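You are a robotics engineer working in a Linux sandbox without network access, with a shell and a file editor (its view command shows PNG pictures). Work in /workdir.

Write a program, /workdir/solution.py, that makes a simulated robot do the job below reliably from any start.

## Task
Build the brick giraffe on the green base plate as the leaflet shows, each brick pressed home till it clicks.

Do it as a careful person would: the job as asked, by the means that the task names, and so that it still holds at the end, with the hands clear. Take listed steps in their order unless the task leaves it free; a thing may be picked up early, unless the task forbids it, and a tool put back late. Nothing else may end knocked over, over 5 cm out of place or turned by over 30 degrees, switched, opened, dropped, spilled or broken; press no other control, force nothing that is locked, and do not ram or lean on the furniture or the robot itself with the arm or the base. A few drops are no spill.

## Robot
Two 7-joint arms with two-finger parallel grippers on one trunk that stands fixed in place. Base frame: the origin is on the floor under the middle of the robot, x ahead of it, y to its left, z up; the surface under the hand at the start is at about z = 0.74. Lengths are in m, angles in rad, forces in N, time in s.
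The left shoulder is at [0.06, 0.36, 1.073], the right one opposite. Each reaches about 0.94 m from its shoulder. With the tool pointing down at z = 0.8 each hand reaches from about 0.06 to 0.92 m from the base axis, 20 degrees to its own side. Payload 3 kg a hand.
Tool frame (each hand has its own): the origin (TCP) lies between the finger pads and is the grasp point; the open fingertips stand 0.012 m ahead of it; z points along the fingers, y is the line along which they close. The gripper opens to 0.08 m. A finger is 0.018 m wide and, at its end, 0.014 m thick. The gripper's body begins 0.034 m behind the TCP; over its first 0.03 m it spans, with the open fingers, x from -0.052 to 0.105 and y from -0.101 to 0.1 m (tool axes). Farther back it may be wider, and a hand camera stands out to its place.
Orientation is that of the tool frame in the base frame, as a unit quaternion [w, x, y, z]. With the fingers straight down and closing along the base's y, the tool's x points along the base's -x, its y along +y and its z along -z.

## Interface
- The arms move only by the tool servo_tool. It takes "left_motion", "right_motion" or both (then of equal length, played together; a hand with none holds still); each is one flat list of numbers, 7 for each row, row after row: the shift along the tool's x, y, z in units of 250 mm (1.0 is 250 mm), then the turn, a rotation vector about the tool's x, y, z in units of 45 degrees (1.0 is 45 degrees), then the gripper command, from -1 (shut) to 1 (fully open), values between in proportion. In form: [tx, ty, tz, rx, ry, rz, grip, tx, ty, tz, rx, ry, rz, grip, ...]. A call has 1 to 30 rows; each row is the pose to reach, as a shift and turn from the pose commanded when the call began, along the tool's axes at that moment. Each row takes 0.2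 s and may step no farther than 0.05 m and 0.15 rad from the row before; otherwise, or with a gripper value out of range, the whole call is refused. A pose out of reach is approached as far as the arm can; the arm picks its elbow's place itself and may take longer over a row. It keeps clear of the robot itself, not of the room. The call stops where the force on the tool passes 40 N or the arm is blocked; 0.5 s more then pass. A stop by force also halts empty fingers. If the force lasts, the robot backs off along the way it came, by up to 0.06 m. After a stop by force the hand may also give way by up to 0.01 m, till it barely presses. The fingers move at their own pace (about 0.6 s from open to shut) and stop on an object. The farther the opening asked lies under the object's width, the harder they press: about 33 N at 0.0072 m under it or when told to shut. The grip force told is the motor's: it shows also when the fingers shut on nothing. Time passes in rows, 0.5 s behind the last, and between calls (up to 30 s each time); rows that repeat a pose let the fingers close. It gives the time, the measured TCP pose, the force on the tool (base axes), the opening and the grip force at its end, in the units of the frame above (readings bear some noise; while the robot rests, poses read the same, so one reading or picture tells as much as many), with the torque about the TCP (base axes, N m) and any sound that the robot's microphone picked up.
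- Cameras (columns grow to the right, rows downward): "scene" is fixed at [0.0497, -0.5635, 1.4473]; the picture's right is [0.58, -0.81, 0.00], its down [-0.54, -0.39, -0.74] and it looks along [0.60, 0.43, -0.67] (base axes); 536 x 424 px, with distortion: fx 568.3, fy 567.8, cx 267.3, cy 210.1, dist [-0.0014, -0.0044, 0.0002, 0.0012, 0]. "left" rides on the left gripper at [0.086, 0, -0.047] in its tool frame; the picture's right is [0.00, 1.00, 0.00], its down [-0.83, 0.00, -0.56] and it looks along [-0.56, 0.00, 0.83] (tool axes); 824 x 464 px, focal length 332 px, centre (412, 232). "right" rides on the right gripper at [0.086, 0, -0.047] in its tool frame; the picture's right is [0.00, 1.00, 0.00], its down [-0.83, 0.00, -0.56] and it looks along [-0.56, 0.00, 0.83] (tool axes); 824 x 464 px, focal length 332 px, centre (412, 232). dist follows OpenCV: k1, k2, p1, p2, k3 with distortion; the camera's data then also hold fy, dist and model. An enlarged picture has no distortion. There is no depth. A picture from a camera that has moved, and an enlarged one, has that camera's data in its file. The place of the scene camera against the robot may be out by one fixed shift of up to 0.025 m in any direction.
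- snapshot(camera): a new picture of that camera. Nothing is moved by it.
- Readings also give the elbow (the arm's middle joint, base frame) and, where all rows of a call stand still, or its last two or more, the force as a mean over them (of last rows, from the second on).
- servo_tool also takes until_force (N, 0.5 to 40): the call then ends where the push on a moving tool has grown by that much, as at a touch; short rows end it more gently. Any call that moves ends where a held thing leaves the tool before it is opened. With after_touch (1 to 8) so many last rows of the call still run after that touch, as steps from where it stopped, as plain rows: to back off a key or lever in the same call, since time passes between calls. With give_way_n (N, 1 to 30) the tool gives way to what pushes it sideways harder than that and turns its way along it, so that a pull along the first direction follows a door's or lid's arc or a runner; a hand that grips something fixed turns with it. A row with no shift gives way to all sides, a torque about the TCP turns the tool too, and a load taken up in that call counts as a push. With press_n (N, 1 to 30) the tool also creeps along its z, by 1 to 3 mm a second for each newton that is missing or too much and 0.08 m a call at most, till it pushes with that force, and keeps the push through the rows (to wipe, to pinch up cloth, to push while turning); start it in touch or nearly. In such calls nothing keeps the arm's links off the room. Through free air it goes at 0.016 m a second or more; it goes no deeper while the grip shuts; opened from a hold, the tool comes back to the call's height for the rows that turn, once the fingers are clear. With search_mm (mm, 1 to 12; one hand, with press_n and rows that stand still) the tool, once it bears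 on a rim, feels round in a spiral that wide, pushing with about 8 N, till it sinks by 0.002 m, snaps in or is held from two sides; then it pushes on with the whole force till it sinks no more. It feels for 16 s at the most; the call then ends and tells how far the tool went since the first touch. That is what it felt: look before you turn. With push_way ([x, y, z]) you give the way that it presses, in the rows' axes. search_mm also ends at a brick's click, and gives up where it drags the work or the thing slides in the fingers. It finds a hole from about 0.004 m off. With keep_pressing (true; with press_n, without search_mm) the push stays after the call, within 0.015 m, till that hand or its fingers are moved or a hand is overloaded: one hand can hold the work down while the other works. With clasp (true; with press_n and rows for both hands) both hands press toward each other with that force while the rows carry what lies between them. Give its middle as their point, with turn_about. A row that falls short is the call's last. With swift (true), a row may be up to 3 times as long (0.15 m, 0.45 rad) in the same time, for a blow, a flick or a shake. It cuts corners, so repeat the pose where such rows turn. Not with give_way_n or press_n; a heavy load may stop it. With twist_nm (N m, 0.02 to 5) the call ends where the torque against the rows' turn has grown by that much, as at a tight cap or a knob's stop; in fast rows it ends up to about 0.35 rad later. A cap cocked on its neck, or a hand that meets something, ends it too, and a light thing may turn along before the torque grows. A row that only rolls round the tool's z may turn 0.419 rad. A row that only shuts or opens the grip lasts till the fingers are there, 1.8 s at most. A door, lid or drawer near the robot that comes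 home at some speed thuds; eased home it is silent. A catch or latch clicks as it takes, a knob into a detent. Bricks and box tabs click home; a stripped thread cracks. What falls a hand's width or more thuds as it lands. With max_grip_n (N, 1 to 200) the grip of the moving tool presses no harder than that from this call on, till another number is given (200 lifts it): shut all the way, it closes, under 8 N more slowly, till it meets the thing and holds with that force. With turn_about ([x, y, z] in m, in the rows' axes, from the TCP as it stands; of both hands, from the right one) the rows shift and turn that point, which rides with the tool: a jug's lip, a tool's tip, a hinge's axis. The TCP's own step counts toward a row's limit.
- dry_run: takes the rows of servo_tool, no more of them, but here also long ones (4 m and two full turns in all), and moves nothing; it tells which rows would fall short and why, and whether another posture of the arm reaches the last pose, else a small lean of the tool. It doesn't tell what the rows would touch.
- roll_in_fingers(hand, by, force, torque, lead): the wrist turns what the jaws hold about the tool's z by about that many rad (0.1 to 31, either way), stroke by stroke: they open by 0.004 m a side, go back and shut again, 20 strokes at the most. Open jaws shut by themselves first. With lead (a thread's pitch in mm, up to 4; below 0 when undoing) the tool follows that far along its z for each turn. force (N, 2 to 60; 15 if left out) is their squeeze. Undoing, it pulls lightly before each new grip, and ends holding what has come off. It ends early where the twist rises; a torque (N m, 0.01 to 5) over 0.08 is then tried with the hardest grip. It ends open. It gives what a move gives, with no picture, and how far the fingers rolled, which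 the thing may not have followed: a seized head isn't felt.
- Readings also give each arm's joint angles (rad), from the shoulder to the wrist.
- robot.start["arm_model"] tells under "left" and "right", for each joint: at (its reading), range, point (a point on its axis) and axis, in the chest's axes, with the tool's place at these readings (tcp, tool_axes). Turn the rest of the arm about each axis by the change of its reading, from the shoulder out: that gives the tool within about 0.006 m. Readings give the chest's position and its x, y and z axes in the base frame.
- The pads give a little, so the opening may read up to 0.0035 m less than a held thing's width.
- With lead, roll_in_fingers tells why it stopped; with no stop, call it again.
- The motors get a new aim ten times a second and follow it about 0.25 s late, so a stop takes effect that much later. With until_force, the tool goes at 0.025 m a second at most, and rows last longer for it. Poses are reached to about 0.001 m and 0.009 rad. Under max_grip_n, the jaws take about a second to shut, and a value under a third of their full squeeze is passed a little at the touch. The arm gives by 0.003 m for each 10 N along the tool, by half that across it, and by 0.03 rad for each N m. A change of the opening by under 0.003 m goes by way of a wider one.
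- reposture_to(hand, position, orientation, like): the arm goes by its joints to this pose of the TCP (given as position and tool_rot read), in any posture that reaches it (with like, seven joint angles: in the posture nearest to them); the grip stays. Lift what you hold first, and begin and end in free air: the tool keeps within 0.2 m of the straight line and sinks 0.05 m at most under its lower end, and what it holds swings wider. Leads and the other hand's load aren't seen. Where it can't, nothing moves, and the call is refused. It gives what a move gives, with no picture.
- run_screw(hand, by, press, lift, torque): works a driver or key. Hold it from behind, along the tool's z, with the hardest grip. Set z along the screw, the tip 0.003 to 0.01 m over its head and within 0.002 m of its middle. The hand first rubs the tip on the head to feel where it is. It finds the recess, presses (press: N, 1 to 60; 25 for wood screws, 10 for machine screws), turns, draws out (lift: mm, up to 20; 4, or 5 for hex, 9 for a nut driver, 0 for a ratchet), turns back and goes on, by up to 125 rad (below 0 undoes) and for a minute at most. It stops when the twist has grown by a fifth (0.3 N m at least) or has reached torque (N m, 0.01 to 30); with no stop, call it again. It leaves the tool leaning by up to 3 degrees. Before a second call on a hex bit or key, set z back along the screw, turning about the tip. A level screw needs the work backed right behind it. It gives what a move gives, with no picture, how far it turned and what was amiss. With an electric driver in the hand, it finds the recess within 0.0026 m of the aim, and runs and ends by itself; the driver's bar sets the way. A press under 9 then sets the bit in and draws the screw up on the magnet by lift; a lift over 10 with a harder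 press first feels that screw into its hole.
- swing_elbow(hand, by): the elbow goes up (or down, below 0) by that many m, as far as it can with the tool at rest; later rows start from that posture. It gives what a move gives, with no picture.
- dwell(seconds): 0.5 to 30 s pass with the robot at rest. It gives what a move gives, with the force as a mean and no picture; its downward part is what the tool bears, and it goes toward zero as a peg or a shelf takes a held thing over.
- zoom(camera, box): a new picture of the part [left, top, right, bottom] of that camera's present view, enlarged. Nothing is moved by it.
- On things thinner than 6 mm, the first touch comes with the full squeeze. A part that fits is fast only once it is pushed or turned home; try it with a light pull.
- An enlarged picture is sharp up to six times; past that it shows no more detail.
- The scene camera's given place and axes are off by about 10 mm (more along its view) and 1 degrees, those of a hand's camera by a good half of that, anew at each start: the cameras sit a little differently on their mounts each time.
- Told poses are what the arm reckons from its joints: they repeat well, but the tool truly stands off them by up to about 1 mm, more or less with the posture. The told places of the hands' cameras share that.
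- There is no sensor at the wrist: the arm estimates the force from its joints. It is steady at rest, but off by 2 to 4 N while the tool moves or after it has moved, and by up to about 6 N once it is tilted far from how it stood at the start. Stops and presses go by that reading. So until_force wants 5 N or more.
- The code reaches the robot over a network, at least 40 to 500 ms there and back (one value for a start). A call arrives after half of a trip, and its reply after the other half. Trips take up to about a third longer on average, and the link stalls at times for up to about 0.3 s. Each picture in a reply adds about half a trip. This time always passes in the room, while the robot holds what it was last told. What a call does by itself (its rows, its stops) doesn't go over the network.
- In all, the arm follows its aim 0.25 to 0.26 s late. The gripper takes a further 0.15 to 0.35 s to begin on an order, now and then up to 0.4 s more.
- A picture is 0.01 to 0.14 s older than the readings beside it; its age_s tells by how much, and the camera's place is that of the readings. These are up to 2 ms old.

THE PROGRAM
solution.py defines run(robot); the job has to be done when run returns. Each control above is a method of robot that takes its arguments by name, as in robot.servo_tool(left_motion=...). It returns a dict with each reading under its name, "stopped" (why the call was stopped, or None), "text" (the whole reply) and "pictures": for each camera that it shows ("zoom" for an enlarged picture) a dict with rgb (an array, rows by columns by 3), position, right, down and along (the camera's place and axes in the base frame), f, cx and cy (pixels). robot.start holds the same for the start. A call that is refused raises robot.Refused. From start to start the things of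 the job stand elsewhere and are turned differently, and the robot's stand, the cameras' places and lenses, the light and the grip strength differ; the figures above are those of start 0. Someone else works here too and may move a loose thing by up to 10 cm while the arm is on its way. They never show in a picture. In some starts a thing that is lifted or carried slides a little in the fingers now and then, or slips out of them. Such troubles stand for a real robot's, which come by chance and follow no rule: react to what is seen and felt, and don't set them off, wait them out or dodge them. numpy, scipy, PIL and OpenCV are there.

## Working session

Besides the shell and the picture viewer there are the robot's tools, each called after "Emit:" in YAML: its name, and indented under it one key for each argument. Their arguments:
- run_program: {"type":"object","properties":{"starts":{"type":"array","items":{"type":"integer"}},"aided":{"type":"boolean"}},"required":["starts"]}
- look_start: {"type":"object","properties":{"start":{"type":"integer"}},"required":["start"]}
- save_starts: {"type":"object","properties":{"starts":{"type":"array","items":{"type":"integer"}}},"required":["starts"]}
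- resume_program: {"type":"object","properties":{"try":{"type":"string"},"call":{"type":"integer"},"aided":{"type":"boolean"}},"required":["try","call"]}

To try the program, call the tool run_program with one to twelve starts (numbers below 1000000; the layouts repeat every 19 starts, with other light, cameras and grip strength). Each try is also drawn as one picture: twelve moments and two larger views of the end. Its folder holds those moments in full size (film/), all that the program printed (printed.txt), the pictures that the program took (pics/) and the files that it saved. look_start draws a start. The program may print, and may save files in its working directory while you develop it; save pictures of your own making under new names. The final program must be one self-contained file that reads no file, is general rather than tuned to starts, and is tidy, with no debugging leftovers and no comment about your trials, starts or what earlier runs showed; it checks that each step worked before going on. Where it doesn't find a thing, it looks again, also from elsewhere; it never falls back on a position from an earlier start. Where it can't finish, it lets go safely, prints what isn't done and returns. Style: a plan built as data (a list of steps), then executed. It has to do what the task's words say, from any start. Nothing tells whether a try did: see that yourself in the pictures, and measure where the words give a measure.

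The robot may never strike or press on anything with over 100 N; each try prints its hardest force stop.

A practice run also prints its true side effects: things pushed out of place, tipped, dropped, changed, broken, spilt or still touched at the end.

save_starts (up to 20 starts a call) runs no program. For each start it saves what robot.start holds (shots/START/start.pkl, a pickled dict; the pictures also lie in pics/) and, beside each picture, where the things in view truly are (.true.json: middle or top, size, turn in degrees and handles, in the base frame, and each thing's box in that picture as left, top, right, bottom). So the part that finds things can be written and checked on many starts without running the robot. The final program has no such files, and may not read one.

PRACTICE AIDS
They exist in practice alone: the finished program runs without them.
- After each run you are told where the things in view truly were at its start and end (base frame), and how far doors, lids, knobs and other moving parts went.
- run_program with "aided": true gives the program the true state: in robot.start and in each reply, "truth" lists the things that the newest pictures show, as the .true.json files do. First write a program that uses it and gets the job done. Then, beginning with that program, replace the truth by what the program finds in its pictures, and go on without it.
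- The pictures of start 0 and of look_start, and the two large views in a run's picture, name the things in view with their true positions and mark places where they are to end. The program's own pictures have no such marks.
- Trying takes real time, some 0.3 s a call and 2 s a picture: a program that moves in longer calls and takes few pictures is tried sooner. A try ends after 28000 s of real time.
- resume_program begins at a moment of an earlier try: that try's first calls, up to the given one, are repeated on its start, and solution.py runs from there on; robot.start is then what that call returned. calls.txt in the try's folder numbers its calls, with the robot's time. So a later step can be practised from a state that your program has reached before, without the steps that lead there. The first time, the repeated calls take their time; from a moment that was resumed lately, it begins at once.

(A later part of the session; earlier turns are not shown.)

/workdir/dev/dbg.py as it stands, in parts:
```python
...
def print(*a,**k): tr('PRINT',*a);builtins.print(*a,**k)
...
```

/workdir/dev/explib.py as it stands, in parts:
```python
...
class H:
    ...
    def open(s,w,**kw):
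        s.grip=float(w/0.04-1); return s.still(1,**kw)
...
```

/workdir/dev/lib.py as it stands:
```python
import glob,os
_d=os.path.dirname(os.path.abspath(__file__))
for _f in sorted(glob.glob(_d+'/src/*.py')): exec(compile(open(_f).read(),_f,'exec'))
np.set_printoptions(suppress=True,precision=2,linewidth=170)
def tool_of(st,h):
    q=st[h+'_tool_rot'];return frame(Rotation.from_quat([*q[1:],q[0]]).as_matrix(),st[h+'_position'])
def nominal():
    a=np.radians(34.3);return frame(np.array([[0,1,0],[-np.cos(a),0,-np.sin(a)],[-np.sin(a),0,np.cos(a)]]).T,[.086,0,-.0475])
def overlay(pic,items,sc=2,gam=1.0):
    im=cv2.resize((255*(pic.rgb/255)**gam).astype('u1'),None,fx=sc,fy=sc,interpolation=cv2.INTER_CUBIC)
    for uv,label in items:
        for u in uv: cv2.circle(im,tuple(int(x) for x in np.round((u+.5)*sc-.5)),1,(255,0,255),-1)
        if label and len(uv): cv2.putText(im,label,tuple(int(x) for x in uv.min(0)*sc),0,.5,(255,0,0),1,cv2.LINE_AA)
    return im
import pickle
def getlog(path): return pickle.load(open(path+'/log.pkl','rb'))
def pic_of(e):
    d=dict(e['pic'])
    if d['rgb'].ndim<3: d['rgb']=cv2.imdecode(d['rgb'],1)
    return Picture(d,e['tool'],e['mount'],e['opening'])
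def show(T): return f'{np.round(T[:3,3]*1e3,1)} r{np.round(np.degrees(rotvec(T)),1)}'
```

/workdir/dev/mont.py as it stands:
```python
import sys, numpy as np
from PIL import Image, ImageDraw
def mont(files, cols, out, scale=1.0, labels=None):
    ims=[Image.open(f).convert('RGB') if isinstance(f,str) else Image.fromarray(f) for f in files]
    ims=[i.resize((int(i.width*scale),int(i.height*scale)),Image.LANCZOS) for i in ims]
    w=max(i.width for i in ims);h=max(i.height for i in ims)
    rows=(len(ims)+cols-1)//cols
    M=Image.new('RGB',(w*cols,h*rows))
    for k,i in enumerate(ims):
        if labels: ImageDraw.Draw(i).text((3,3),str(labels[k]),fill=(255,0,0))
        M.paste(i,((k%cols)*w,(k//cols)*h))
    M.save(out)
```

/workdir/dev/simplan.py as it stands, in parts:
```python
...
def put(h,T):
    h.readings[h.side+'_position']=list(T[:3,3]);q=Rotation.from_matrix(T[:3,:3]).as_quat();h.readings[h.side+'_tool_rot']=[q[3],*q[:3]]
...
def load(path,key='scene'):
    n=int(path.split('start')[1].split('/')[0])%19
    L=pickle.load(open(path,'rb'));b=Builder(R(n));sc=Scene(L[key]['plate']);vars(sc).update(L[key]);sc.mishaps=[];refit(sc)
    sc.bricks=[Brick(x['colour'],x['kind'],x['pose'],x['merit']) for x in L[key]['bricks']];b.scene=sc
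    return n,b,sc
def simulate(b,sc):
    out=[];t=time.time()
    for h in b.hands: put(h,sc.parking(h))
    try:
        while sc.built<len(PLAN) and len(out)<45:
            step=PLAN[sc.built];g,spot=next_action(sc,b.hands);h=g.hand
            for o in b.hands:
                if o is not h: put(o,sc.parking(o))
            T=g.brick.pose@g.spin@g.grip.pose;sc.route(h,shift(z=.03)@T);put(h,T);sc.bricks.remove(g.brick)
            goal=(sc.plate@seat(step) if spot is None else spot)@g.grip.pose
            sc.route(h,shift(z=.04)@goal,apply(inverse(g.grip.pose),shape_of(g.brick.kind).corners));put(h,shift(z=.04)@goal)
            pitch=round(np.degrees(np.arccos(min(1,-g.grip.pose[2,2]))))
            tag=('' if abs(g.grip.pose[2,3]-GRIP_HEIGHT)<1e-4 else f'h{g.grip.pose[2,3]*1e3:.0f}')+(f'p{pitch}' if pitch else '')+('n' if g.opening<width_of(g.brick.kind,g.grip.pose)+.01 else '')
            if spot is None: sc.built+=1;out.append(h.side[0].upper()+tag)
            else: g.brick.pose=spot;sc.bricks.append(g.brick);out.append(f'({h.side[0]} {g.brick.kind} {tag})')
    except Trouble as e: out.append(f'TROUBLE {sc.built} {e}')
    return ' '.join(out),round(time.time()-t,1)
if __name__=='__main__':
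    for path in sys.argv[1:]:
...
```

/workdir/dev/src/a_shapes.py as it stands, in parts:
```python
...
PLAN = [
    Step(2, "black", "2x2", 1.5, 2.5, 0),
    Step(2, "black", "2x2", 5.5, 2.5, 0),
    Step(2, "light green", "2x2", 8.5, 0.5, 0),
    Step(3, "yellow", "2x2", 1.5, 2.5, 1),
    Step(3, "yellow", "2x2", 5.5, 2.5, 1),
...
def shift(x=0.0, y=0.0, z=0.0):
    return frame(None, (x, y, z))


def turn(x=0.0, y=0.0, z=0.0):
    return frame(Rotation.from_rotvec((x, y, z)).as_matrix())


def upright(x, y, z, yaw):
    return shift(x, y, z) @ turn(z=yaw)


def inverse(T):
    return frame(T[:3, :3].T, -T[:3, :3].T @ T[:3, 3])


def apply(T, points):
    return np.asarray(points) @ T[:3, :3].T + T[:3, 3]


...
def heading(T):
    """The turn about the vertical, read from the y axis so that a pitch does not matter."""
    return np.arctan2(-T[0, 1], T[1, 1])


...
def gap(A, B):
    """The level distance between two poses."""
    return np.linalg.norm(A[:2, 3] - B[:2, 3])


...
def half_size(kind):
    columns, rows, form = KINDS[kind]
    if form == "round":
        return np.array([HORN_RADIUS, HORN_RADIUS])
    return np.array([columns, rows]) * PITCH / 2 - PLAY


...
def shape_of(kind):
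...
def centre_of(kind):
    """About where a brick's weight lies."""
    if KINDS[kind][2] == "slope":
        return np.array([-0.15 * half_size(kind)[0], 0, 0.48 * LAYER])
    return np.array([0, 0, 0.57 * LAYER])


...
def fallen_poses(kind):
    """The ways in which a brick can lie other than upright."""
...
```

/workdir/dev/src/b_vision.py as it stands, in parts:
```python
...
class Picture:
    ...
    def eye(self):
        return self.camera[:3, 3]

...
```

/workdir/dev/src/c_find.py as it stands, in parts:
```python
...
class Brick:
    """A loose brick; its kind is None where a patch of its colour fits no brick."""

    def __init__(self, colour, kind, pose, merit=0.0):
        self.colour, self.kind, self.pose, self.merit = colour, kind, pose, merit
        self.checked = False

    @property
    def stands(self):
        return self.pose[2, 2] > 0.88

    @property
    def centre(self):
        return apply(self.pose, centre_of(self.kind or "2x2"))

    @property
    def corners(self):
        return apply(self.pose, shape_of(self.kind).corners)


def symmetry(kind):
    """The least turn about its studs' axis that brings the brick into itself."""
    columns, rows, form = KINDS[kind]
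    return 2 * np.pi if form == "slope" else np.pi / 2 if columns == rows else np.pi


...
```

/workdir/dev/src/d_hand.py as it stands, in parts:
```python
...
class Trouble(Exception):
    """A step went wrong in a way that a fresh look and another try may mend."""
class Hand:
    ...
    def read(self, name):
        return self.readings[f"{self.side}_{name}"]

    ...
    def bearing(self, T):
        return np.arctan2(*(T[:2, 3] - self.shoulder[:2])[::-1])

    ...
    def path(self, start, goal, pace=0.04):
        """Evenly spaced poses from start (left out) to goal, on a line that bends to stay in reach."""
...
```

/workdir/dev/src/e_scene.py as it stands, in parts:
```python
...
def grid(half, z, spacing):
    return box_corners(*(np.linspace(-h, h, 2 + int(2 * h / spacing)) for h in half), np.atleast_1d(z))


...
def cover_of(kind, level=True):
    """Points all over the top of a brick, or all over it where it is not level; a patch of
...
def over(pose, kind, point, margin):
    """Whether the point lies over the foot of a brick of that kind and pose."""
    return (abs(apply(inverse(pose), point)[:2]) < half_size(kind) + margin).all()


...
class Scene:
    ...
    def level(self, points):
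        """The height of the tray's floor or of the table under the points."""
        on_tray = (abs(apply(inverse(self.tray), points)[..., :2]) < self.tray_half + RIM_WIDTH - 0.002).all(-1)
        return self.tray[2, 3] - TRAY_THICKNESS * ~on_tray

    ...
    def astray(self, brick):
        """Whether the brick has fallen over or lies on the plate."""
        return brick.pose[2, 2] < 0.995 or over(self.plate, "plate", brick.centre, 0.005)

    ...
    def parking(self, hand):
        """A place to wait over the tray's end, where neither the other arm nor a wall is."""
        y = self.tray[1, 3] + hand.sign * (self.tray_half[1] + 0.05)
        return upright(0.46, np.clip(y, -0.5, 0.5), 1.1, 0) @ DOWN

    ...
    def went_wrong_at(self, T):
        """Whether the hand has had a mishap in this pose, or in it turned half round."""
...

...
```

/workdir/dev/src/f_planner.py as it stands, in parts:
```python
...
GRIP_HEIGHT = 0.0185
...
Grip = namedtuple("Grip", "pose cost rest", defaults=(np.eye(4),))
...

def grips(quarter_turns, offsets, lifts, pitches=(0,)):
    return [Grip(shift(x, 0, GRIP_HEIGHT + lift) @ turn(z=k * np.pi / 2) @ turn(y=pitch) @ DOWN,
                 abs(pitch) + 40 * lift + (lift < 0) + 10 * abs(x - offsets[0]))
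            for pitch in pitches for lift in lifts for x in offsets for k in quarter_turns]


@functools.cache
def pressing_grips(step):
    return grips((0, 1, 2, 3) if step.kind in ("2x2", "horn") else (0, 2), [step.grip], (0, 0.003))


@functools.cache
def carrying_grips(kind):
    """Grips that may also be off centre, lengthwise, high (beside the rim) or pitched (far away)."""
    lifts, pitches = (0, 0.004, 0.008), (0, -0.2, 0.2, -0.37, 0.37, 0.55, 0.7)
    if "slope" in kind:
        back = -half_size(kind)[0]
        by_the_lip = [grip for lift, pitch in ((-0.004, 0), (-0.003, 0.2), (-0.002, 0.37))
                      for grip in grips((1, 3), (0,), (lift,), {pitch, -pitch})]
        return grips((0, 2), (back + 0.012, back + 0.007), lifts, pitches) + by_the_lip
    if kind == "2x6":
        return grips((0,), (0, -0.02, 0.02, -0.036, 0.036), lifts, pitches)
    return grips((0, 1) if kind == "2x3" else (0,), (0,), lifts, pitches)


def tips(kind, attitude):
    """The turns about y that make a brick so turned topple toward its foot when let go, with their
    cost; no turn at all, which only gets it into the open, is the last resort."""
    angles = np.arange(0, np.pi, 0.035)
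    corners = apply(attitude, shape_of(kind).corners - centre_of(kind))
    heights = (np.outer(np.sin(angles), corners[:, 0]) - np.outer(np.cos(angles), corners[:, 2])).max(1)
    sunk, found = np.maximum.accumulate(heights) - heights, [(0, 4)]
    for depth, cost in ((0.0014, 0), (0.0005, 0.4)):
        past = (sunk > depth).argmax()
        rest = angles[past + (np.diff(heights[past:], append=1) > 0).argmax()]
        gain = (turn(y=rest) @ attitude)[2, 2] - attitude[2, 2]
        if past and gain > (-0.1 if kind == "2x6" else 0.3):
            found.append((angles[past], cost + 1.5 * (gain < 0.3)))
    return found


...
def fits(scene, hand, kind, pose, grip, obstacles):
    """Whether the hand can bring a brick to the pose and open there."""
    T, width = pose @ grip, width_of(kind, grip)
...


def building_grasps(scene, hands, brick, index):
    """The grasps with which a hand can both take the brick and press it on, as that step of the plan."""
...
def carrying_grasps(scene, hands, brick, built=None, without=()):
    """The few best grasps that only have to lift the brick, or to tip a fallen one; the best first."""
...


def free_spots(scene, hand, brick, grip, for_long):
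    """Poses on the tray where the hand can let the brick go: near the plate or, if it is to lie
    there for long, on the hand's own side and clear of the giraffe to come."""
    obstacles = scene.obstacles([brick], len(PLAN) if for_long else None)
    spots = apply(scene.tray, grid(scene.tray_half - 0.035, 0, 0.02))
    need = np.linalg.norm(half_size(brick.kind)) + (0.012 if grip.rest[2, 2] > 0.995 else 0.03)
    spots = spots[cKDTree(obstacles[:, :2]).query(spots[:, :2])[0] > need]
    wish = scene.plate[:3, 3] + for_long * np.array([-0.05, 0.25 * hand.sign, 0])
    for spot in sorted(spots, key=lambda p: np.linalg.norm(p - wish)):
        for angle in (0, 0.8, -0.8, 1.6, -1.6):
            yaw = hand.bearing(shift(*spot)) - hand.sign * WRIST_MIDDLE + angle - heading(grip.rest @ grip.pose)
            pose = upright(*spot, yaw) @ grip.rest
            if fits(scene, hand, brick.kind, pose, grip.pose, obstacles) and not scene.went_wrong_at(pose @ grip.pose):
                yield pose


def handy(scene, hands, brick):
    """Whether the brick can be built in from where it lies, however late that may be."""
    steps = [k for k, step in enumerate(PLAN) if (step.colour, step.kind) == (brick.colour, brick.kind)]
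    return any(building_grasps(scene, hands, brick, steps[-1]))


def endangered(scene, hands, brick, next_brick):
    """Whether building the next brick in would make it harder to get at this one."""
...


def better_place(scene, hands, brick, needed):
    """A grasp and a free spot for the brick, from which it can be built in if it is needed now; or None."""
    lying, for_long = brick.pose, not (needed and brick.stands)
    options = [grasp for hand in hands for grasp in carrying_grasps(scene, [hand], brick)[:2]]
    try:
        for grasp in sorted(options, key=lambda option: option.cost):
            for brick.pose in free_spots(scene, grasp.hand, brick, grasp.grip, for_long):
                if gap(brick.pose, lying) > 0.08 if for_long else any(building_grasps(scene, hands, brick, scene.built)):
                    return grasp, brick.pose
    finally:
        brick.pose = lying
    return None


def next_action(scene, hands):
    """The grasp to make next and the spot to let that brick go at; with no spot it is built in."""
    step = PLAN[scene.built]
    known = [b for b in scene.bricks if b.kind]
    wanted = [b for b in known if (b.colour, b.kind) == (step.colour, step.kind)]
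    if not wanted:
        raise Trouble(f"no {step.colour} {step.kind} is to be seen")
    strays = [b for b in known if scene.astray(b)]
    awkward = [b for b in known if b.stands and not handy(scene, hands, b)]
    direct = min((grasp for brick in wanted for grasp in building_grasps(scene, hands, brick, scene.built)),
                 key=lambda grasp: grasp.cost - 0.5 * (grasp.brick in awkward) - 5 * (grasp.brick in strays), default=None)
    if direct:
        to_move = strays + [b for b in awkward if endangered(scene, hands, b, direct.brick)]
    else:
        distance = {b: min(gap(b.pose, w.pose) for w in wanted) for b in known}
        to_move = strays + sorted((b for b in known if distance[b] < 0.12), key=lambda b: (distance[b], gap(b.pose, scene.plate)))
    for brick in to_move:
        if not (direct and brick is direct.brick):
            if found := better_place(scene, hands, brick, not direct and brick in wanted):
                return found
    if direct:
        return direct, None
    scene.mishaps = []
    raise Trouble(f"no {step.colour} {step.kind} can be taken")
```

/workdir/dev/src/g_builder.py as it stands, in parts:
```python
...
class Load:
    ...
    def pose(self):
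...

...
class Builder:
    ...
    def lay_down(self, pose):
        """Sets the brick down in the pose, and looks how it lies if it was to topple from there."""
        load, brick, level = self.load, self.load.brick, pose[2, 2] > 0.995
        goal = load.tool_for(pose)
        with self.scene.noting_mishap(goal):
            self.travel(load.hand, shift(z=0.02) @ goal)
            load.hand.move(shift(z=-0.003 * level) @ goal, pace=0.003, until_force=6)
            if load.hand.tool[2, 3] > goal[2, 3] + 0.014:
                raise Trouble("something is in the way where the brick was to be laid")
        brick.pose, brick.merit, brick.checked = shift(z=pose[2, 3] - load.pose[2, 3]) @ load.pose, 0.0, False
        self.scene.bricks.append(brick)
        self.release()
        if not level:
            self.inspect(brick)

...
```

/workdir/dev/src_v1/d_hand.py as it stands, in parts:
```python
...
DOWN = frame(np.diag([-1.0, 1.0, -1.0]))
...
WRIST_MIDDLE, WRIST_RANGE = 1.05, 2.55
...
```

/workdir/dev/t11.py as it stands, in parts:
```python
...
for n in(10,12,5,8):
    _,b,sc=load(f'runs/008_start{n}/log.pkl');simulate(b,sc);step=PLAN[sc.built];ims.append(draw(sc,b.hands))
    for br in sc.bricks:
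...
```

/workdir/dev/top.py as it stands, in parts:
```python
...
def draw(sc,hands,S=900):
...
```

View /workdir/dev/m1.png

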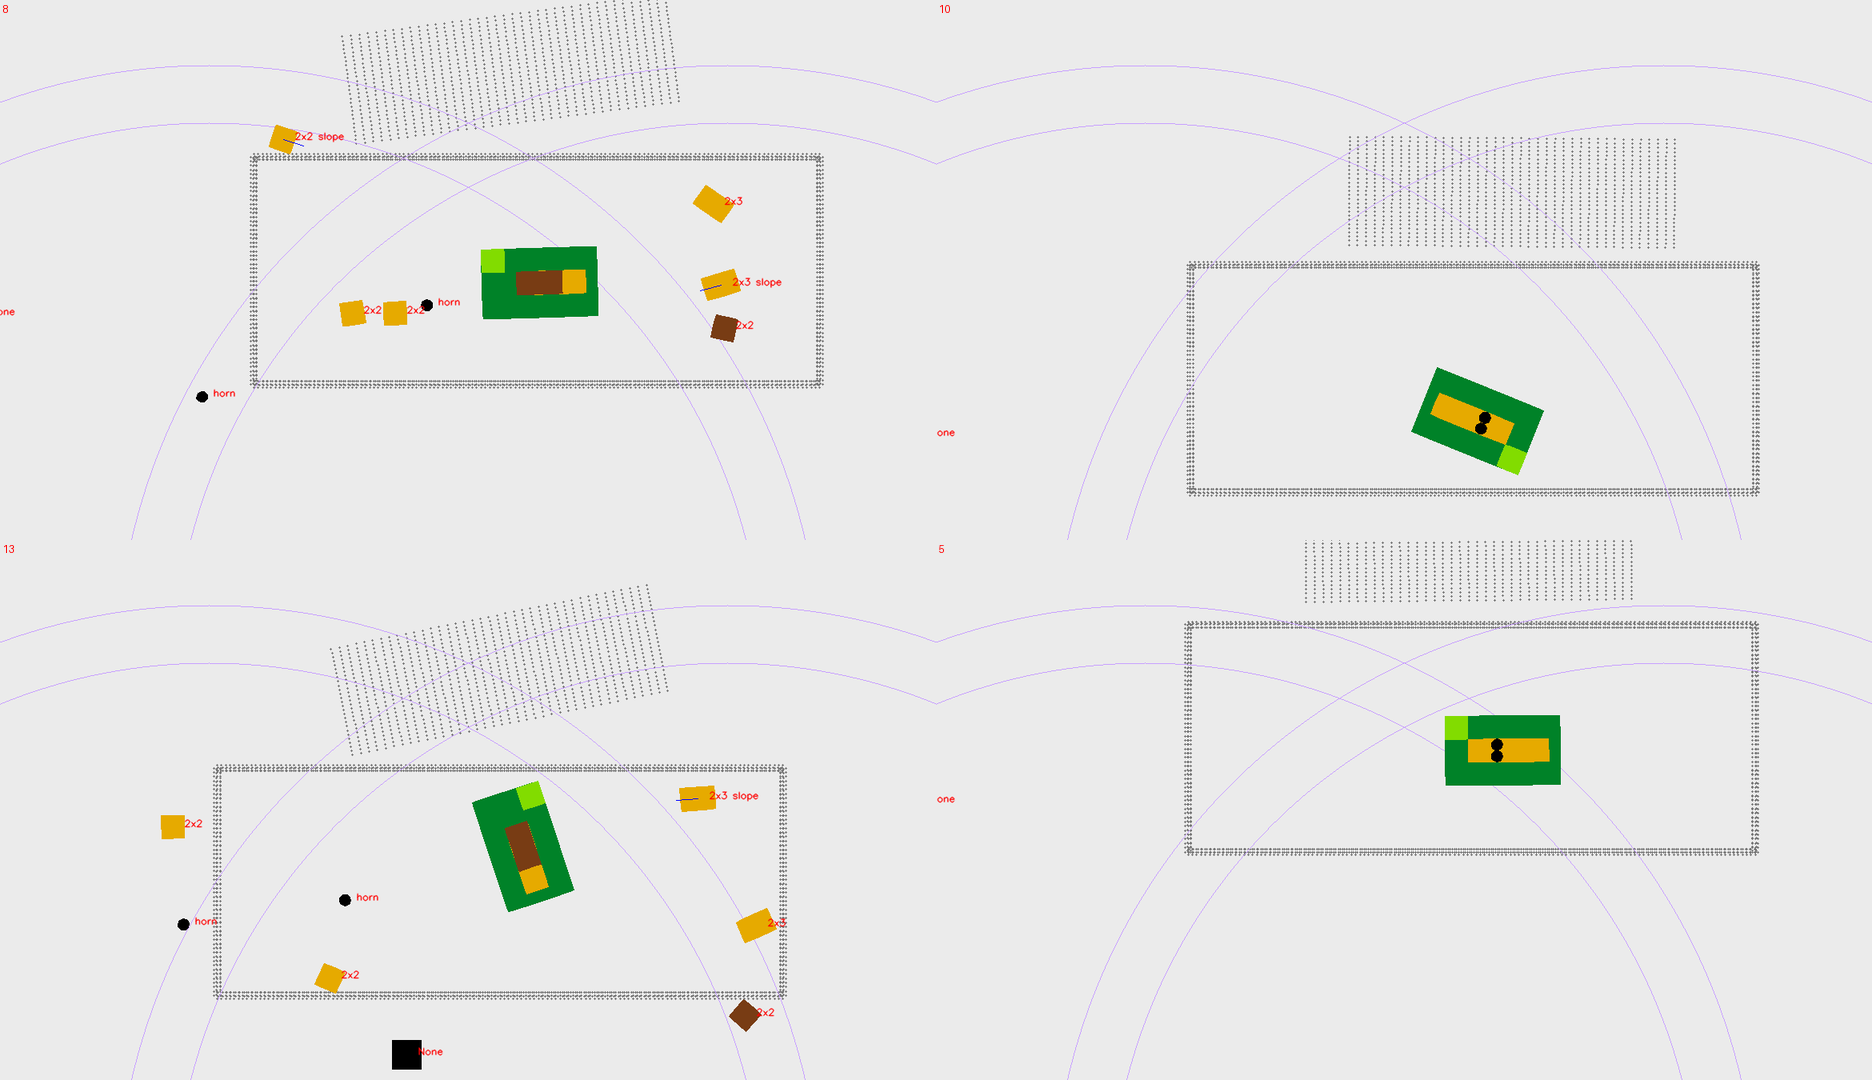

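```bash
cd /workdir; python3 - <<'E'
p='dev/src/f_planner.py';s=open(p).read()
a=s.index('def grips(');b=s.index('def tips(')
s=s[:a]+'''def grips(quarter_turns, offsets, lifts, pitches=(0,)):
    """Grips with the fingers shifted along their width by an offset, of which the first is best."""
    return [Grip(turn(z=k * np.pi / 2) @ shift(x * (1 if k < 2 else -1), 0, GRIP_HEIGHT + lift) @ turn(y=pitch) @ DOWN,
                 abs(pitch) + 40 * lift + (lift < 0) + 20 * abs(x - offsets[0]))
            for pitch, lift, x, k in product(pitches, lifts, offsets, quarter_turns)]


@functools.cache
def pressing_grips(step):
    return grips((0, 1, 2, 3) if step.kind in ("2x2", "horn") else (0, 2), [step.grip], (0, 0.003))


@functools.cache
def carrying_grips(kind):
    """Grips that may also be off centre, lengthwise, high (beside the rim) or pitched (far away)."""
    lifts, pitches, asides = (0, 0.004, 0.008), (0, -0.2, 0.2, -0.37, 0.37, 0.55, 0.7), (0, -0.009, 0.009)
    if "slope" in kind:
        back = -half_size(kind)[0]
        by_the_lip = [grip for lift, pitch in ((-0.004, 0), (-0.003, 0.2), (-0.002, 0.37))
                      for grip in grips((1, 3), asides, (lift,), {pitch, -pitch})]
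        return grips((0, 2), (back + 0.012, back + 0.005), lifts, pitches) + by_the_lip
    offsets = {"2x6": (0, -0.02, 0.02, -0.036, 0.036), "horn": (0,)}.get(kind, asides)
    return grips((0, 1) if kind == "2x3" else (0,), offsets, lifts, pitches)


'''+s[b:]
open(p,'w').write(s)
E
cat > dev/t17.py <<'E'
import sys;sys.path.insert(0,'dev')
from simplan import *
paths=sorted(glob.glob('runs/008_start*/log.pkl'))+sorted(glob.glob('runs/010_start*/log.pkl'))
P=[]
for p in paths:
    try: n,b,sc=load(p)
    except Exception as e: continue
    B=[x for x in sc.bricks if x.kind]
    if len(B)<15: continue
    loc=np.array([apply(inverse(sc.tray),x.pose[:3,3]) for x in B]);W=np.array([x.pose[:3,3] for x in B])
    d=cKDTree(W).query(W,2)[0][:,1]
    print(n,len(B),'tray',np.round(sc.tray[:2,3]*1e3),round(np.degrees(heading(sc.tray))),'loc',np.round(loc.min(0)[:2]*1e3),np.round(loc.max(0)[:2]*1e3),'plate',np.round(apply(inverse(sc.tray),sc.plate[:3,3])[:2]*1e3),'off',(loc[:,2]<-.004).sum(),'nn',round(d.min()*1e3))
E
python3 dev/t17.py; python3 dev/t16.py runs/008_start8/log.pkl
```

```text
0 20 tray [ 639. -111.] 1 loc [-197. -351.] [119. 481.] plate [-21. -44.] off 3 nn 52
1 20 tray [573. -94.] 0 loc [-138. -363.] [188. 471.] plate [-70. -52.] off 4 nn 48
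10 20 tray [475. -96.] 0 loc [-182. -363.] [179. 483.] plate [-59.  -6.] off 5 nn 50
12 20 tray [ 726. -145.] 0 loc [-186. -353.] [129. 492.] plate [-19.  -3.] off 5 nn 62
13 19 tray [526. -44.] 0 loc [-185. -356.] [115. 454.] plate [ 49. -32.] off 4 nn 53
2 19 tray [ 624. -144.] 0 loc [-184. -343.] [104. 460.] plate [-17.  -4.] off 3 nn 69
3 20 tray [675. -95.] 0 loc [-184. -321.] [136. 465.] plate [-64.  42.] off 5 nn 49
5 20 tray [725. -94.] 0 loc [-181. -368.] [129. 486.] plate [-17. -43.] off 4 nn 52
6 20 tray [524. -45.] 0 loc [-119. -354.] [130. 497.] plate [-39. -66.] off 2 nn 59
8 20 tray [625. -95.] 0 loc [-184. -316.] [182. 486.] plate [-17.  -4.] off 5 nn 58
0 19 tray [ 639. -112.] 1 loc [-196. -349.] [118. 480.] plate [-21. -43.] off 2 nn 52
1 20 tray [575. -94.] 0 loc [-138. -365.] [190. 472.] plate [-71. -52.] off 4 nn 50
11 20 tray [ 405. -145.] 0 loc [-122. -367.] [200. 480.] plate [ 37. -31.] off 4 nn 56
14 20 tray [622. -51.] -1 loc [-112. -370.] [145. 488.] plate [-95. -21.] off 3 nn 50
3 20 tray [674. -95.] 0 loc [-184. -322.] [137. 464.] plate [-63.  42.] off 5 nn 49
4 20 tray [525.  55.] 0 loc [-172. -350.] [134. 463.] plate [-43. -10.] off 4 nn 52
7 20 tray [624. -95.] 0 loc [-126. -364.] [130. 470.] plate [-17.  -3.] off 3 nn 52
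9 20 tray [575. -46.] 0 loc [-186. -323.] [154. 455.] plate [-18.  -2.] off 6 nn 57
8 R R R R (r 2x3 slope ) R Rh22 R L L L L L (l 2x2 slope h16p11) L L R L R R L L 10.2
```

```bash
cd /workdir; cat > dev/mc.py <<'E'
import sys,os;os.environ['OMP_NUM_THREADS']='1';os.environ['OPENBLAS_NUM_THREADS']='1';sys.path.insert(0,'dev')
from simplan import *
paths=[f'runs/008_start{n}/log.pkl' for n in(2,5,6,8,10,12,13)]+sorted(glob.glob('runs/010_start*/log.pkl'))
def scene(seed):
    rng=np.random.default_rng(seed);n,b,sc=load(paths[seed%len(paths)]);sc.bricks=[]
    for st in PLAN:
        while True:
            x,y=rng.uniform(-.19,.19),rng.uniform(-.37,.5)
            if x>.135 and (y<.3 or rng.random()<.5): continue
            if x<-.135 and rng.random()<.4: continue
            p=apply(sc.tray,(x,y,0))
            if p[0]>.86 or p[0]<.28: continue
            T=upright(*p[:2],sc.level(p),rng.uniform(0,6.28));c=apply(T,cover_of(st.kind))
            ob=np.vstack([sc.fixtures,apply(sc.plate,cover_of('plate'))]);t=cKDTree(ob[:,:2])
            if t.query(c[:,:2])[0].min()<.003 or over(sc.plate,'plate',p,.045): continue
            if sc.bricks and cKDTree(np.vstack([apply(o.pose,cover_of(o.kind)) for o in sc.bricks])[:,:2]).query(c[:,:2])[0].min()<.015: continue
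            sc.bricks.append(Brick(st.colour,st.kind,T,1));break
    return n,b,sc
if __name__=='__main__':
    for seed in range(int(sys.argv[1]),int(sys.argv[2])):
        n,b,sc=scene(seed);r,t=simulate(b,sc)
        print(seed,n,r.count('('),t,r[r.index('TROUBLE'):] if 'TROUBLE' in r else 'ok' if sc.built==20 else 'LOOP '+r[-150:],flush=True)
E
(timeout 550 python3 dev/mc.py 0 45 > dev/mc1.txt &  timeout 550 python3 dev/mc.py 45 90 > dev/mc2.txt; wait); cat dev/mc1.txt dev/mc2.txt | grep -vc ' ok$';  cat dev/mc1.txt dev/mc2.txt | wc -l; cat dev/mc1.txt dev/mc2.txt | grep -v ' ok$'
```

```text
7
90
1 5 3 6.1 TROUBLE 7 no yellow 2x6 can be taken
20 12 9 11.7 TROUBLE 12 no yellow 2x2 slope can be taken
35 12 2 6.8 TROUBLE 7 no yellow 2x6 can be taken
46 5 38 31.6 LOOP 22) (l 2x3 slope ) (l 2x3 slope h22) (l 2x3 slope ) (l 2x3 slope h22) (l 2x3 slope ) (l 2x3 slope h22) (l 2x3 slope ) (l 2x3 slope h22) (l 2x3 slope )
65 12 38 24.0 LOOP  2x2 ) (l 2x2 ) (l 2x2 ) (l 2x2 ) (l 2x2 ) (l 2x2 ) (l 2x2 ) (l 2x2 ) (l 2x2 ) (l 2x2 ) (l 2x2 ) (l 2x2 ) (l 2x2 ) (l 2x2 ) (l 2x2 ) (l 2x2 ) (l 2x2 )
77 6 0 5.4 TROUBLE 7 no yellow 2x6 can be taken
80 12 4 11.5 TROUBLE 7 no yellow 2x6 can be taken
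```

```bash
cd /workdir; cat > dev/t18.py <<'E'
import sys;sys.path.insert(0,'dev')
from mc import *
from top import draw,mont
ims=[]
for seed in map(int,sys.argv[1:]):
    n,b,sc=scene(seed);print(seed,n,simulate(b,sc)[0][:200]);ims.append(draw(sc,b.hands))
    if sc.built==20: continue
    step=PLAN[sc.built]
    for br in sc.bricks:
        if (br.colour,br.kind)==(step.colour,step.kind):
            print(' brick',show(br.pose),[len(carrying_grasps(sc,[h],br)) for h in b.hands])
mont(ims,3,'dev/m1.png',.55,sys.argv[1:])
E
python3 dev/t18.py 1 20 35 46 77 80
```

```text
1 5 (l 2x2 ) R (l 2x2 ) R Rh22 R R R (l 2x2 p11) R TROUBLE 7 no yellow 2x6 can be taken
 brick [846.7 130.8 747.1] r[  0.    0.  -76.8] [4, 0]
20 12 R (l 2x2 ) R (l 2x2 ) R (r 2x2 ) (r 2x2 slope p21) R R Rh22 (l 2x2 p11) Rh22 R (l 2x2 ) R R (r 2x2 slope ) R (r horn ) R (l 2x3 p11) TROUBLE 12 no yellow 2x2 slope can be taken
 brick [841.4 -61.1 748.4] r[  -0.    -0.  -115.8] [0, 0]
35 12 R R R R R R (r 2x2 h22p21) R (l 2x2 ) TROUBLE 7 no yellow 2x6 can be taken
 brick [600.2 315.9 739.4] r[ 0.   0.  18.8] [4, 0]
46 5 R (l 2x2 ) R R R R R R (l 2x3 slope h22) (l 2x3 slope h22) (l 2x3 slope ) (l 2x3 slope h22) (l 2x3 slope ) (l 2x3 slope h22) (l 2x3 slope ) (l 2x3 slope h22) (l 2x3 slope ) (l 2x3 slope h22) (l 2x3 sl
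 brick [696.  124.5 747.1] r[  0.    0.  118.4] [4, 0]
77 6 R R L R R R R TROUBLE 7 no yellow 2x6 can be taken
 brick [514.4 386.1 739.2] r[  0.    0.  176.3] [4, 0]
80 12 R R (l 2x2 ) R R R (r 2x2 h26p21) Rh22 (l 2x2 p21) Rh22 (l 2x2 ) TROUBLE 7 no yellow 2x6 can be taken
 brick [662.9 336.  739.4] r[  0.    0.  -59.6] [4, 0]
```

View /workdir/dev/m1.png

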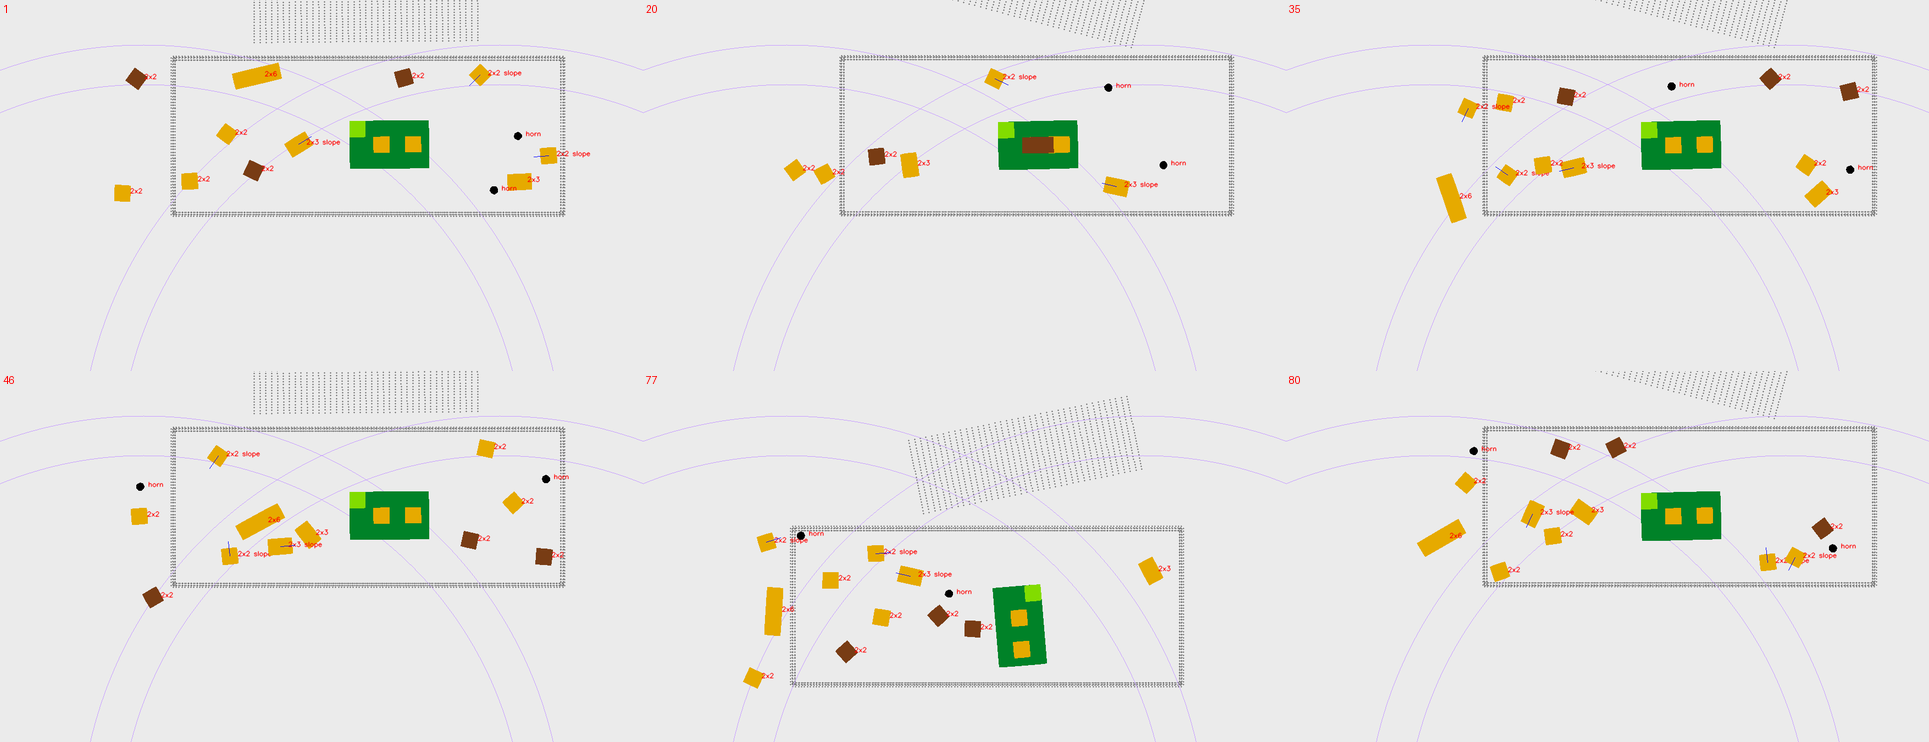

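```bash
cd /workdir; python3 - <<'E'
p='dev/src/f_planner.py';s=open(p).read()
s=s.replace("((-0.004, 0), (-0.003, 0.2), (-0.002, 0.37))","((-0.004, 0), (-0.003, 0.2), (-0.002, 0.37), (-0.001, 0.55))")
a=s.index('def free_spots(');b=s.index('def handy(')
s=s[:a]+'''def free_spots(scene, hand, brick, grip, for_long):
    """Poses on the tray where the hand can let the brick go: near the plate or, if it is to lie
    there for long, on the hand's own side and clear of the giraffe to come."""
    obstacles = scene.obstacles([brick], len(PLAN) if for_long else None)
    nearest, need = cKDTree(obstacles[:, :2]).query, 0.015 if grip.rest[2, 2] > 0.995 else 0.035
    spots = apply(scene.tray, grid(scene.tray_half - 0.03, 0, 0.015))
    spots = spots[nearest(spots[:, :2])[0] > need + half_size(brick.kind).min()]
    wish = scene.plate[:3, 3] + for_long * np.array([-0.05, 0.28 * hand.sign, 0])
    for spot in sorted(spots, key=lambda p: np.linalg.norm(p - wish)):
        for angle in (0, 0.7, -0.7, 1.4, -1.4, 2.1, -2.1):
            yaw = hand.bearing(shift(*spot)) - hand.sign * WRIST_MIDDLE + angle - heading(grip.rest @ grip.pose)
            pose = upright(*spot, yaw) @ grip.rest
            if (nearest(apply(pose, cover_of(brick.kind))[:, :2])[0].min() > need and not scene.went_wrong_at(pose @ grip.pose)
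                    and fits(scene, hand, brick.kind, pose, grip.pose, obstacles)):
                yield pose


'''+s[b:]
a=s.index('def better_place(')
s=s[:a]+'''def better_place(scene, hands, brick, needed):
    """A grasp and a free spot for the brick, from which it can be built in if it is needed now; or None."""
    lying, for_long = brick.pose, not (needed and brick.stands)
    options = [grasp for hand in hands for grasp in carrying_grasps(scene, [hand], brick)[:2]]
    try:
        for grasp in sorted(options, key=lambda option: option.cost):
            for brick.pose in islice(free_spots(scene, grasp.hand, brick, grasp.grip, for_long), 300):
                if gap(brick.pose, lying) > 0.08 if for_long else any(building_grasps(scene, hands, brick, scene.built)):
                    return grasp, brick.pose
    finally:
        brick.pose = lying
    return None


def in_the_way(scene, hands, wanted):
    """The other bricks, by how likely they keep the hands from a wanted one or from setting it down."""
    places = [scene.plate] if any(carrying_grasps(scene, hands, b) for b in wanted) else [b.pose for b in wanted]
    others = [b for b in scene.bricks if b.kind and b not in wanted and b.laid_at != scene.built]
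    return sorted(others, key=lambda b: min(gap(b.pose, place) for place in places))[:5]


def next_action(scene, hands):
    """The grasp to make next and the spot to let that brick go at; with no spot it is built in."""
    step = PLAN[scene.built]
    known = [b for b in scene.bricks if b.kind]
    wanted = sorted((b for b in known if (b.colour, b.kind) == (step.colour, step.kind)), key=lambda b: gap(b.pose, scene.plate))
    if not wanted:
        raise Trouble(f"no {step.colour} {step.kind} is to be seen")
    strays = [b for b in known if scene.astray(b)]
    awkward = [b for b in known if b.stands and not handy(scene, hands, b)]
    direct = min((grasp for brick in wanted for grasp in building_grasps(scene, hands, brick, scene.built)),
                 key=lambda grasp: grasp.cost - 0.5 * (grasp.brick in awkward) - 5 * (grasp.brick in strays), default=None)
    if direct:
        to_move = [b for b in awkward if b.laid_at != scene.built and endangered(scene, hands, b, direct.brick)]
    else:
        to_move = wanted + in_the_way(scene, hands, wanted)
    for brick in strays + to_move:
        if not (direct and brick is direct.brick):
            if found := better_place(scene, hands, brick, not direct and brick in wanted):
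                return found
    if direct:
        return direct, None
    scene.mishaps = []
    raise Trouble(f"no {step.colour} {step.kind} can be taken")
'''
open(p,'w').write(s)
p='dev/src/c_find.py';s=open(p).read()
s=s.replace('''    """A loose brick; its kind is None where a patch of its colour fits no brick."""
''','''    """A loose brick; its kind is None where a patch of its colour fits no brick. It is checked once
    it has been looked at closely, and laid_at tells during which step a hand last laid it down."""
''').replace("        self.checked = False\n","        self.checked, self.laid_at = False, None\n")
open(p,'w').write(s)
p='dev/src/g_builder.py';s=open(p).read()
s=s.replace('''        brick.pose, brick.merit, brick.checked = shift(z=pose[2, 3] - load.pose[2, 3]) @ load.pose, 0.0, False
''','''        brick.pose = shift(z=pose[2, 3] - load.pose[2, 3]) @ load.pose
        brick.merit, brick.checked, brick.laid_at = 0.0, False, self.scene.built
''')
open(p,'w').write(s)
p='dev/simplan.py';s=open(p).read()
s=s.replace("else: g.brick.pose=spot;","else: g.brick.pose=topple(g.brick.kind,spot);g.brick.laid_at=sc.built;")
s=s.replace("def simulate(","""def topple(kind,spot):
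    if spot[2,2]>.995: return spot
    best=max([(np.trace((upright(0,0,0,a)@r)[:3,:3].T@spot[:3,:3])+(r[2,2]-spot[2,2])*1.2,a,k) for k,r in enumerate(RESTS(kind)) for a in np.arange(0,6.28,.1)])
    return upright(*apply(spot,centre_of(kind))[:2],.749,best[1])@RESTS(kind)[best[2]]
def RESTS(kind):
    spins=np.arange(0,6.2,symmetry(kind))
    return [np.eye(4)]+[r@turn(z=a) for r in fallen_poses(kind) for a in spins]
def simulate(""")
open(p,'w').write(s)
E
python3 dev/t18.py 1 20 35 46 65 77 80 | cut -c1-260
```

```text
1 5 (l 2x2 ) R (l 2x2 ) R Rh22 R R R (l 2x2 p11) Rh22 (l 2x6 h22p21) (r 2x2 p11) R (l 2x2 ) R R R (l 2x2 ) R (r 2x2 slope p11) R (l 2x2 ) R (l 2x2 ) R (l 2x2 ) R R (l 2x3 slope ) R R R
20 12 R (l 2x2 ) R (l 2x2 ) R (r 2x2 ) (r 2x2 slope p21) R R Rh22 (l 2x2 p11) Rh22 R (l 2x2 ) R R R (r horn ) R (l 2x3 p11) (r horn p11) (l 2x2 ) (r 2x3 slope ) (l 2x2 ) (r horn ) (l 2x2 ) TROUBLE 12 no yel
 brick [841.4 -61.1 748.4] r[  -0.    -0.  -115.8] [0, 0]
35 12 R R R R R R (r 2x2 h22p21) R (l 2x6 ) (r horn p11) R R R (l 2x2 slope ) R R (l 2x2 slope h26) R (l 2x2 ) R (l 2x2 p11) R (l 2x2 ) R R (l 2x3 slope ) R R R
46 5 R (l 2x2 ) R R R R R R (l 2x6 ) R R R (l 2x2 slope ) R R (l 2x2 slope ) R R (l 2x2 ) R (l 2x2 ) R R (l 2x3 slope ) R R (l horn ) R
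65 12 R (l 2x2 ) R (l 2x2 ) R R R R (l 2x2 ) R (r 2x2 ) (r 2x2 ) (l 2x6 ) R (l 2x2 ) R R R R (l 2x2 slope h14) R (l 2x2 ) R R (l 2x2 ) R (r 2x3 ) R (l 2x3 slope ) R (l horn ) R (l horn ) R
77 6 R R L R R R R (l 2x6 h26) R L L L L L L L L R L L L
80 12 R R (l 2x2 ) R R R (r 2x2 h26p21) Rh22 (l 2x2 p21) Rh22 (l 2x6 ) (r 2x2 p32) R (l 2x2 ) R R R R R (l 2x2 ) R (l 2x2 p11) R (l 2x2 ) R (l 2x3 ) R (l 2x3 slope ) R R (l horn ) R
```

```bash
cd /workdir; cat > dev/mc2.py <<'E'
import sys;sys.path.insert(0,'dev')
from mc import *
import simplan
def fallen(seed):
    rng=np.random.default_rng(seed+999);n,b,sc=scene(seed)
    k=int(rng.integers(0,20)) if seed%3 else int(rng.choice([7,10,12,16,17,18]));sc.built=k;sc.bricks=sc.bricks[k:];br=sc.bricks.pop(0)
    rests=fallen_poses(br.kind);ri=int(rng.integers(len(rests)))
    while True:
        p=sc.plate[:3,3]+np.r_[rng.normal(0,[.07,.15]),0];onp=over(sc.plate,'plate',p,-.008)
        T=upright(*p[:2],sc.level(p)+onp*.0108,rng.uniform(0,6.28))@rests[ri];c=apply(T,cover_of(br.kind,False))
        ob=sc.obstacles();ob=ob[ob[:,2]>T[2,3]*0+sc.level(p)+onp*.0108+.001]
        if cKDTree(ob[:,:2]).query(c[:,:2])[0].min()>.004 and p[0]<.84 and p[0]>.3: break
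    br.pose=T;sc.bricks.append(br);return n,b,sc,br,ri,onp
if __name__=='__main__':
  for seed in range(int(sys.argv[1]),int(sys.argv[2])):
    n,b,sc,br,ri,onp=fallen(seed);k=sc.built;out=[];t=time.time()
    for h in b.hands: put(h,sc.parking(h))
    try:
        for _ in range(8):
            g,spot=next_action(sc,b.hands)
            if spot is None or br.stands: break
            T=g.brick.pose@g.spin@g.grip.pose;U=spot@g.grip.pose;d=lambda T:round(np.degrees(np.arccos(min(1,-T[2,2]))))
            out.append(f'{g.hand.side[0]}:{d(T)}>{d(U)} drop{(apply(spot,shape_of(g.brick.kind).corners)[:,2].min()-sc.tray[2,3])*1e3:.0f} c{g.cost:.1f}' if g.brick is br else 'other')
            g.brick.pose=topple(g.brick.kind,spot);g.brick.laid_at=sc.built
    except Trouble as e: out.append(str(e))
    print(seed,k,br.kind,'rest',ri,'plate' if onp else '','OK' if br.stands else 'FAIL',out,round(time.time()-t,1),flush=True)
E
(timeout 550 python3 dev/mc2.py 0 24 > dev/mc1.txt &  timeout 550 python3 dev/mc2.py 24 48 > dev/mc2.txt; wait); cat dev/mc1.txt dev/mc2.txt | cut -c1-170 | sort -k3,5
```

```text
10 14 2x2 rest 0  OK ['l:9>50 drop0 c0.1'] 0.4
11 13 2x2 rest 0  OK ['r:9>50 drop-0 c0.2'] 0.6
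13 14 2x2 rest 0  OK ['l:9>50 drop-0 c0.2'] 0.4
16 11 2x2 rest 0  FAIL [] 1.9
20 6 2x2 rest 0  OK ['r:17>41 drop0 c0.1'] 2.6
22 3 2x2 rest 0  OK ['l:9>50 drop0 c0.3'] 1.3
25 11 2x2 rest 0  OK ['l:9>50 drop0 c0.2'] 0.6
4 5 2x2 rest 0  FAIL [] 1.3
43 15 2x2 rest 0  OK ['r:9>50 drop0 c0.1'] 1.3
44 13 2x2 rest 0  FAIL [] 1.0
47 0 2x2 rest 0 plate OK ['r:34>24 drop0 c0.2'] 0.8
5 14 2x2 rest 0  OK ['l:0>48 drop0 c1.1'] 0.6
8 1 2x2 rest 0  OK ['other', 'other', 'r:9>50 drop0 c0.1'] 1.7
1 4 2x2 rest 1  OK ['r:17>59 drop12 c1.3', 'r:9>50 drop0 c0.1'] 2.4
14 2 2x2 rest 1  OK ['l:17>59 drop12 c1.6', 'r:9>50 drop0 c0.1'] 1.6
26 14 2x2 rest 1  OK ['r:26>50 drop1 c0.7', 'r:9>50 drop0 c0.1'] 0.6
29 11 2x2 rest 1  OK ['r:26>50 drop1 c0.7', 'r:9>50 drop0 c0.1'] 0.9
34 11 2x2 rest 1  OK ['l:17>59 drop12 c1.2', 'l:9>50 drop0 c0.1'] 1.9
41 6 2x2 rest 1  OK ['l:26>50 drop1 c0.8', 'l:34>34 drop0 c4.3', 'l:9>50 drop0 c0.1'] 3.1
46 14 2x2 rest 1  OK ['r:26>50 drop1 c0.7', 'r:9>50 drop0 c0.1'] 1.0
12 10 2x2 slope rest 1  FAIL [] 0.7
17 12 2x2 slope rest 0  OK ['l:9>46 drop0 c0.1'] 0.4
24 10 2x2 slope rest 1  OK ['l:9>46 drop0 c0.1'] 0.5
28 12 2x2 slope rest 0  OK ['r:9>46 drop0 c0.1'] 0.7
33 12 2x2 slope rest 3  FAIL ['r:0>0 drop0 c4.0', 'r:0>0 drop0 c4.0', 'r:0>0 drop0 c4.0', 'r:0>0 drop0 c4.0', 'r:0>0 drop0 c4.0', 'r:0>0 drop0 c4.0', 'r:0>0 drop0 c4.0', 
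35 12 2x2 slope rest 3  FAIL ['l:0>0 drop0 c4.0', 'l:0>0 drop0 c4.0', 'l:0>0 drop0 c4.0', 'l:0>0 drop0 c4.0', 'l:0>0 drop0 c4.0', 'l:0>0 drop0 c4.0', 'l:0>0 drop0 c4.0', 
36 10 2x2 slope rest 1  FAIL [] 0.8
39 12 2x2 slope rest 1  FAIL ['other', 'other', 'other', 'other', 'other', 'other', 'other', 'no yellow 2x2 slope can be taken'] 8.4
40 10 2x2 slope rest 3  FAIL ['r:26>26 drop0 c4.2', 'r:0>0 drop0 c4.0', 'r:0>0 drop0 c4.0', 'r:0>0 drop0 c4.0', 'r:0>0 drop0 c4.0', 'r:0>0 drop0 c4.0', 'r:0>0 drop0 c4.0'
45 10 2x2 slope rest 0  OK ['r:26>28 drop0 c0.2'] 0.2
6 12 2x2 slope rest 0  OK ['other', 'other', 'r:43>43 drop0 c4.5', 'r:9>46 drop0 c0.1'] 5.3
7 10 2x2 slope rest 1  OK ['l:26>28 drop1 c0.3'] 0.3
9 12 2x2 slope rest 0  OK ['l:26>28 drop1 c0.3'] 1.5
27 16 2x3 rest 0  OK ['l:9>9 drop0 c4.1', 'l:34>24 drop0 c0.2'] 0.8
15 16 2x3 rest 1  OK ['r:26>50 drop1 c0.7', 'r:9>50 drop0 c0.1'] 0.6
3 16 2x3 rest 1  OK ['l:26>50 drop1 c0.7', 'l:9>50 drop0 c0.2'] 1.6
30 16 2x3 rest 2  OK ['l:9>36 drop0 c0.1'] 0.2
0 17 2x3 slope rest 3  FAIL ['r:0>0 drop0 c4.0', 'r:0>0 drop0 c4.0', 'r:0>0 drop0 c4.0', 'r:0>0 drop0 c4.0', 'r:0>0 drop0 c4.0', 'r:0>0 drop0 c4.0', 'r:0>0 drop0 c4.0', '
19 17 2x3 slope rest 2  OK ['l:0>46 drop0 c0.0'] 0.8
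23 17 2x3 slope rest 0  FAIL ['other', 'other', 'no yellow 2x3 slope can be taken'] 3.0
32 17 2x3 slope rest 2  OK ['l:9>38 drop0 c0.1'] 0.1
31 7 2x6 rest 0  OK ['l:26>60 drop0 c2.4', 'l:0>28 drop0 c0.0'] 3.1
37 7 2x6 rest 0  OK ['r:17>69 drop0 c2.1', 'r:0>28 drop0 c0.0'] 0.8
38 7 2x6 rest 0  OK ['r:26>60 drop-0 c1.7', 'r:0>28 drop0 c0.0'] 1.2
18 18 horn rest 1  OK ['l:9>40 drop0 c0.1', 'l:17>55 drop9 c1.0'] 0.9
2 18 horn rest 1  OK ['r:0>48 drop0 c0.1', 'r:17>55 drop9 c1.0'] 1.1
21 18 horn rest 1  OK ['r:0>48 drop0 c0.1', 'r:17>55 drop9 c1.0'] 1.3
42 18 horn rest 1  OK ['r:0>48 drop0 c0.1', 'r:17>55 drop9 c1.0'] 1.1
```

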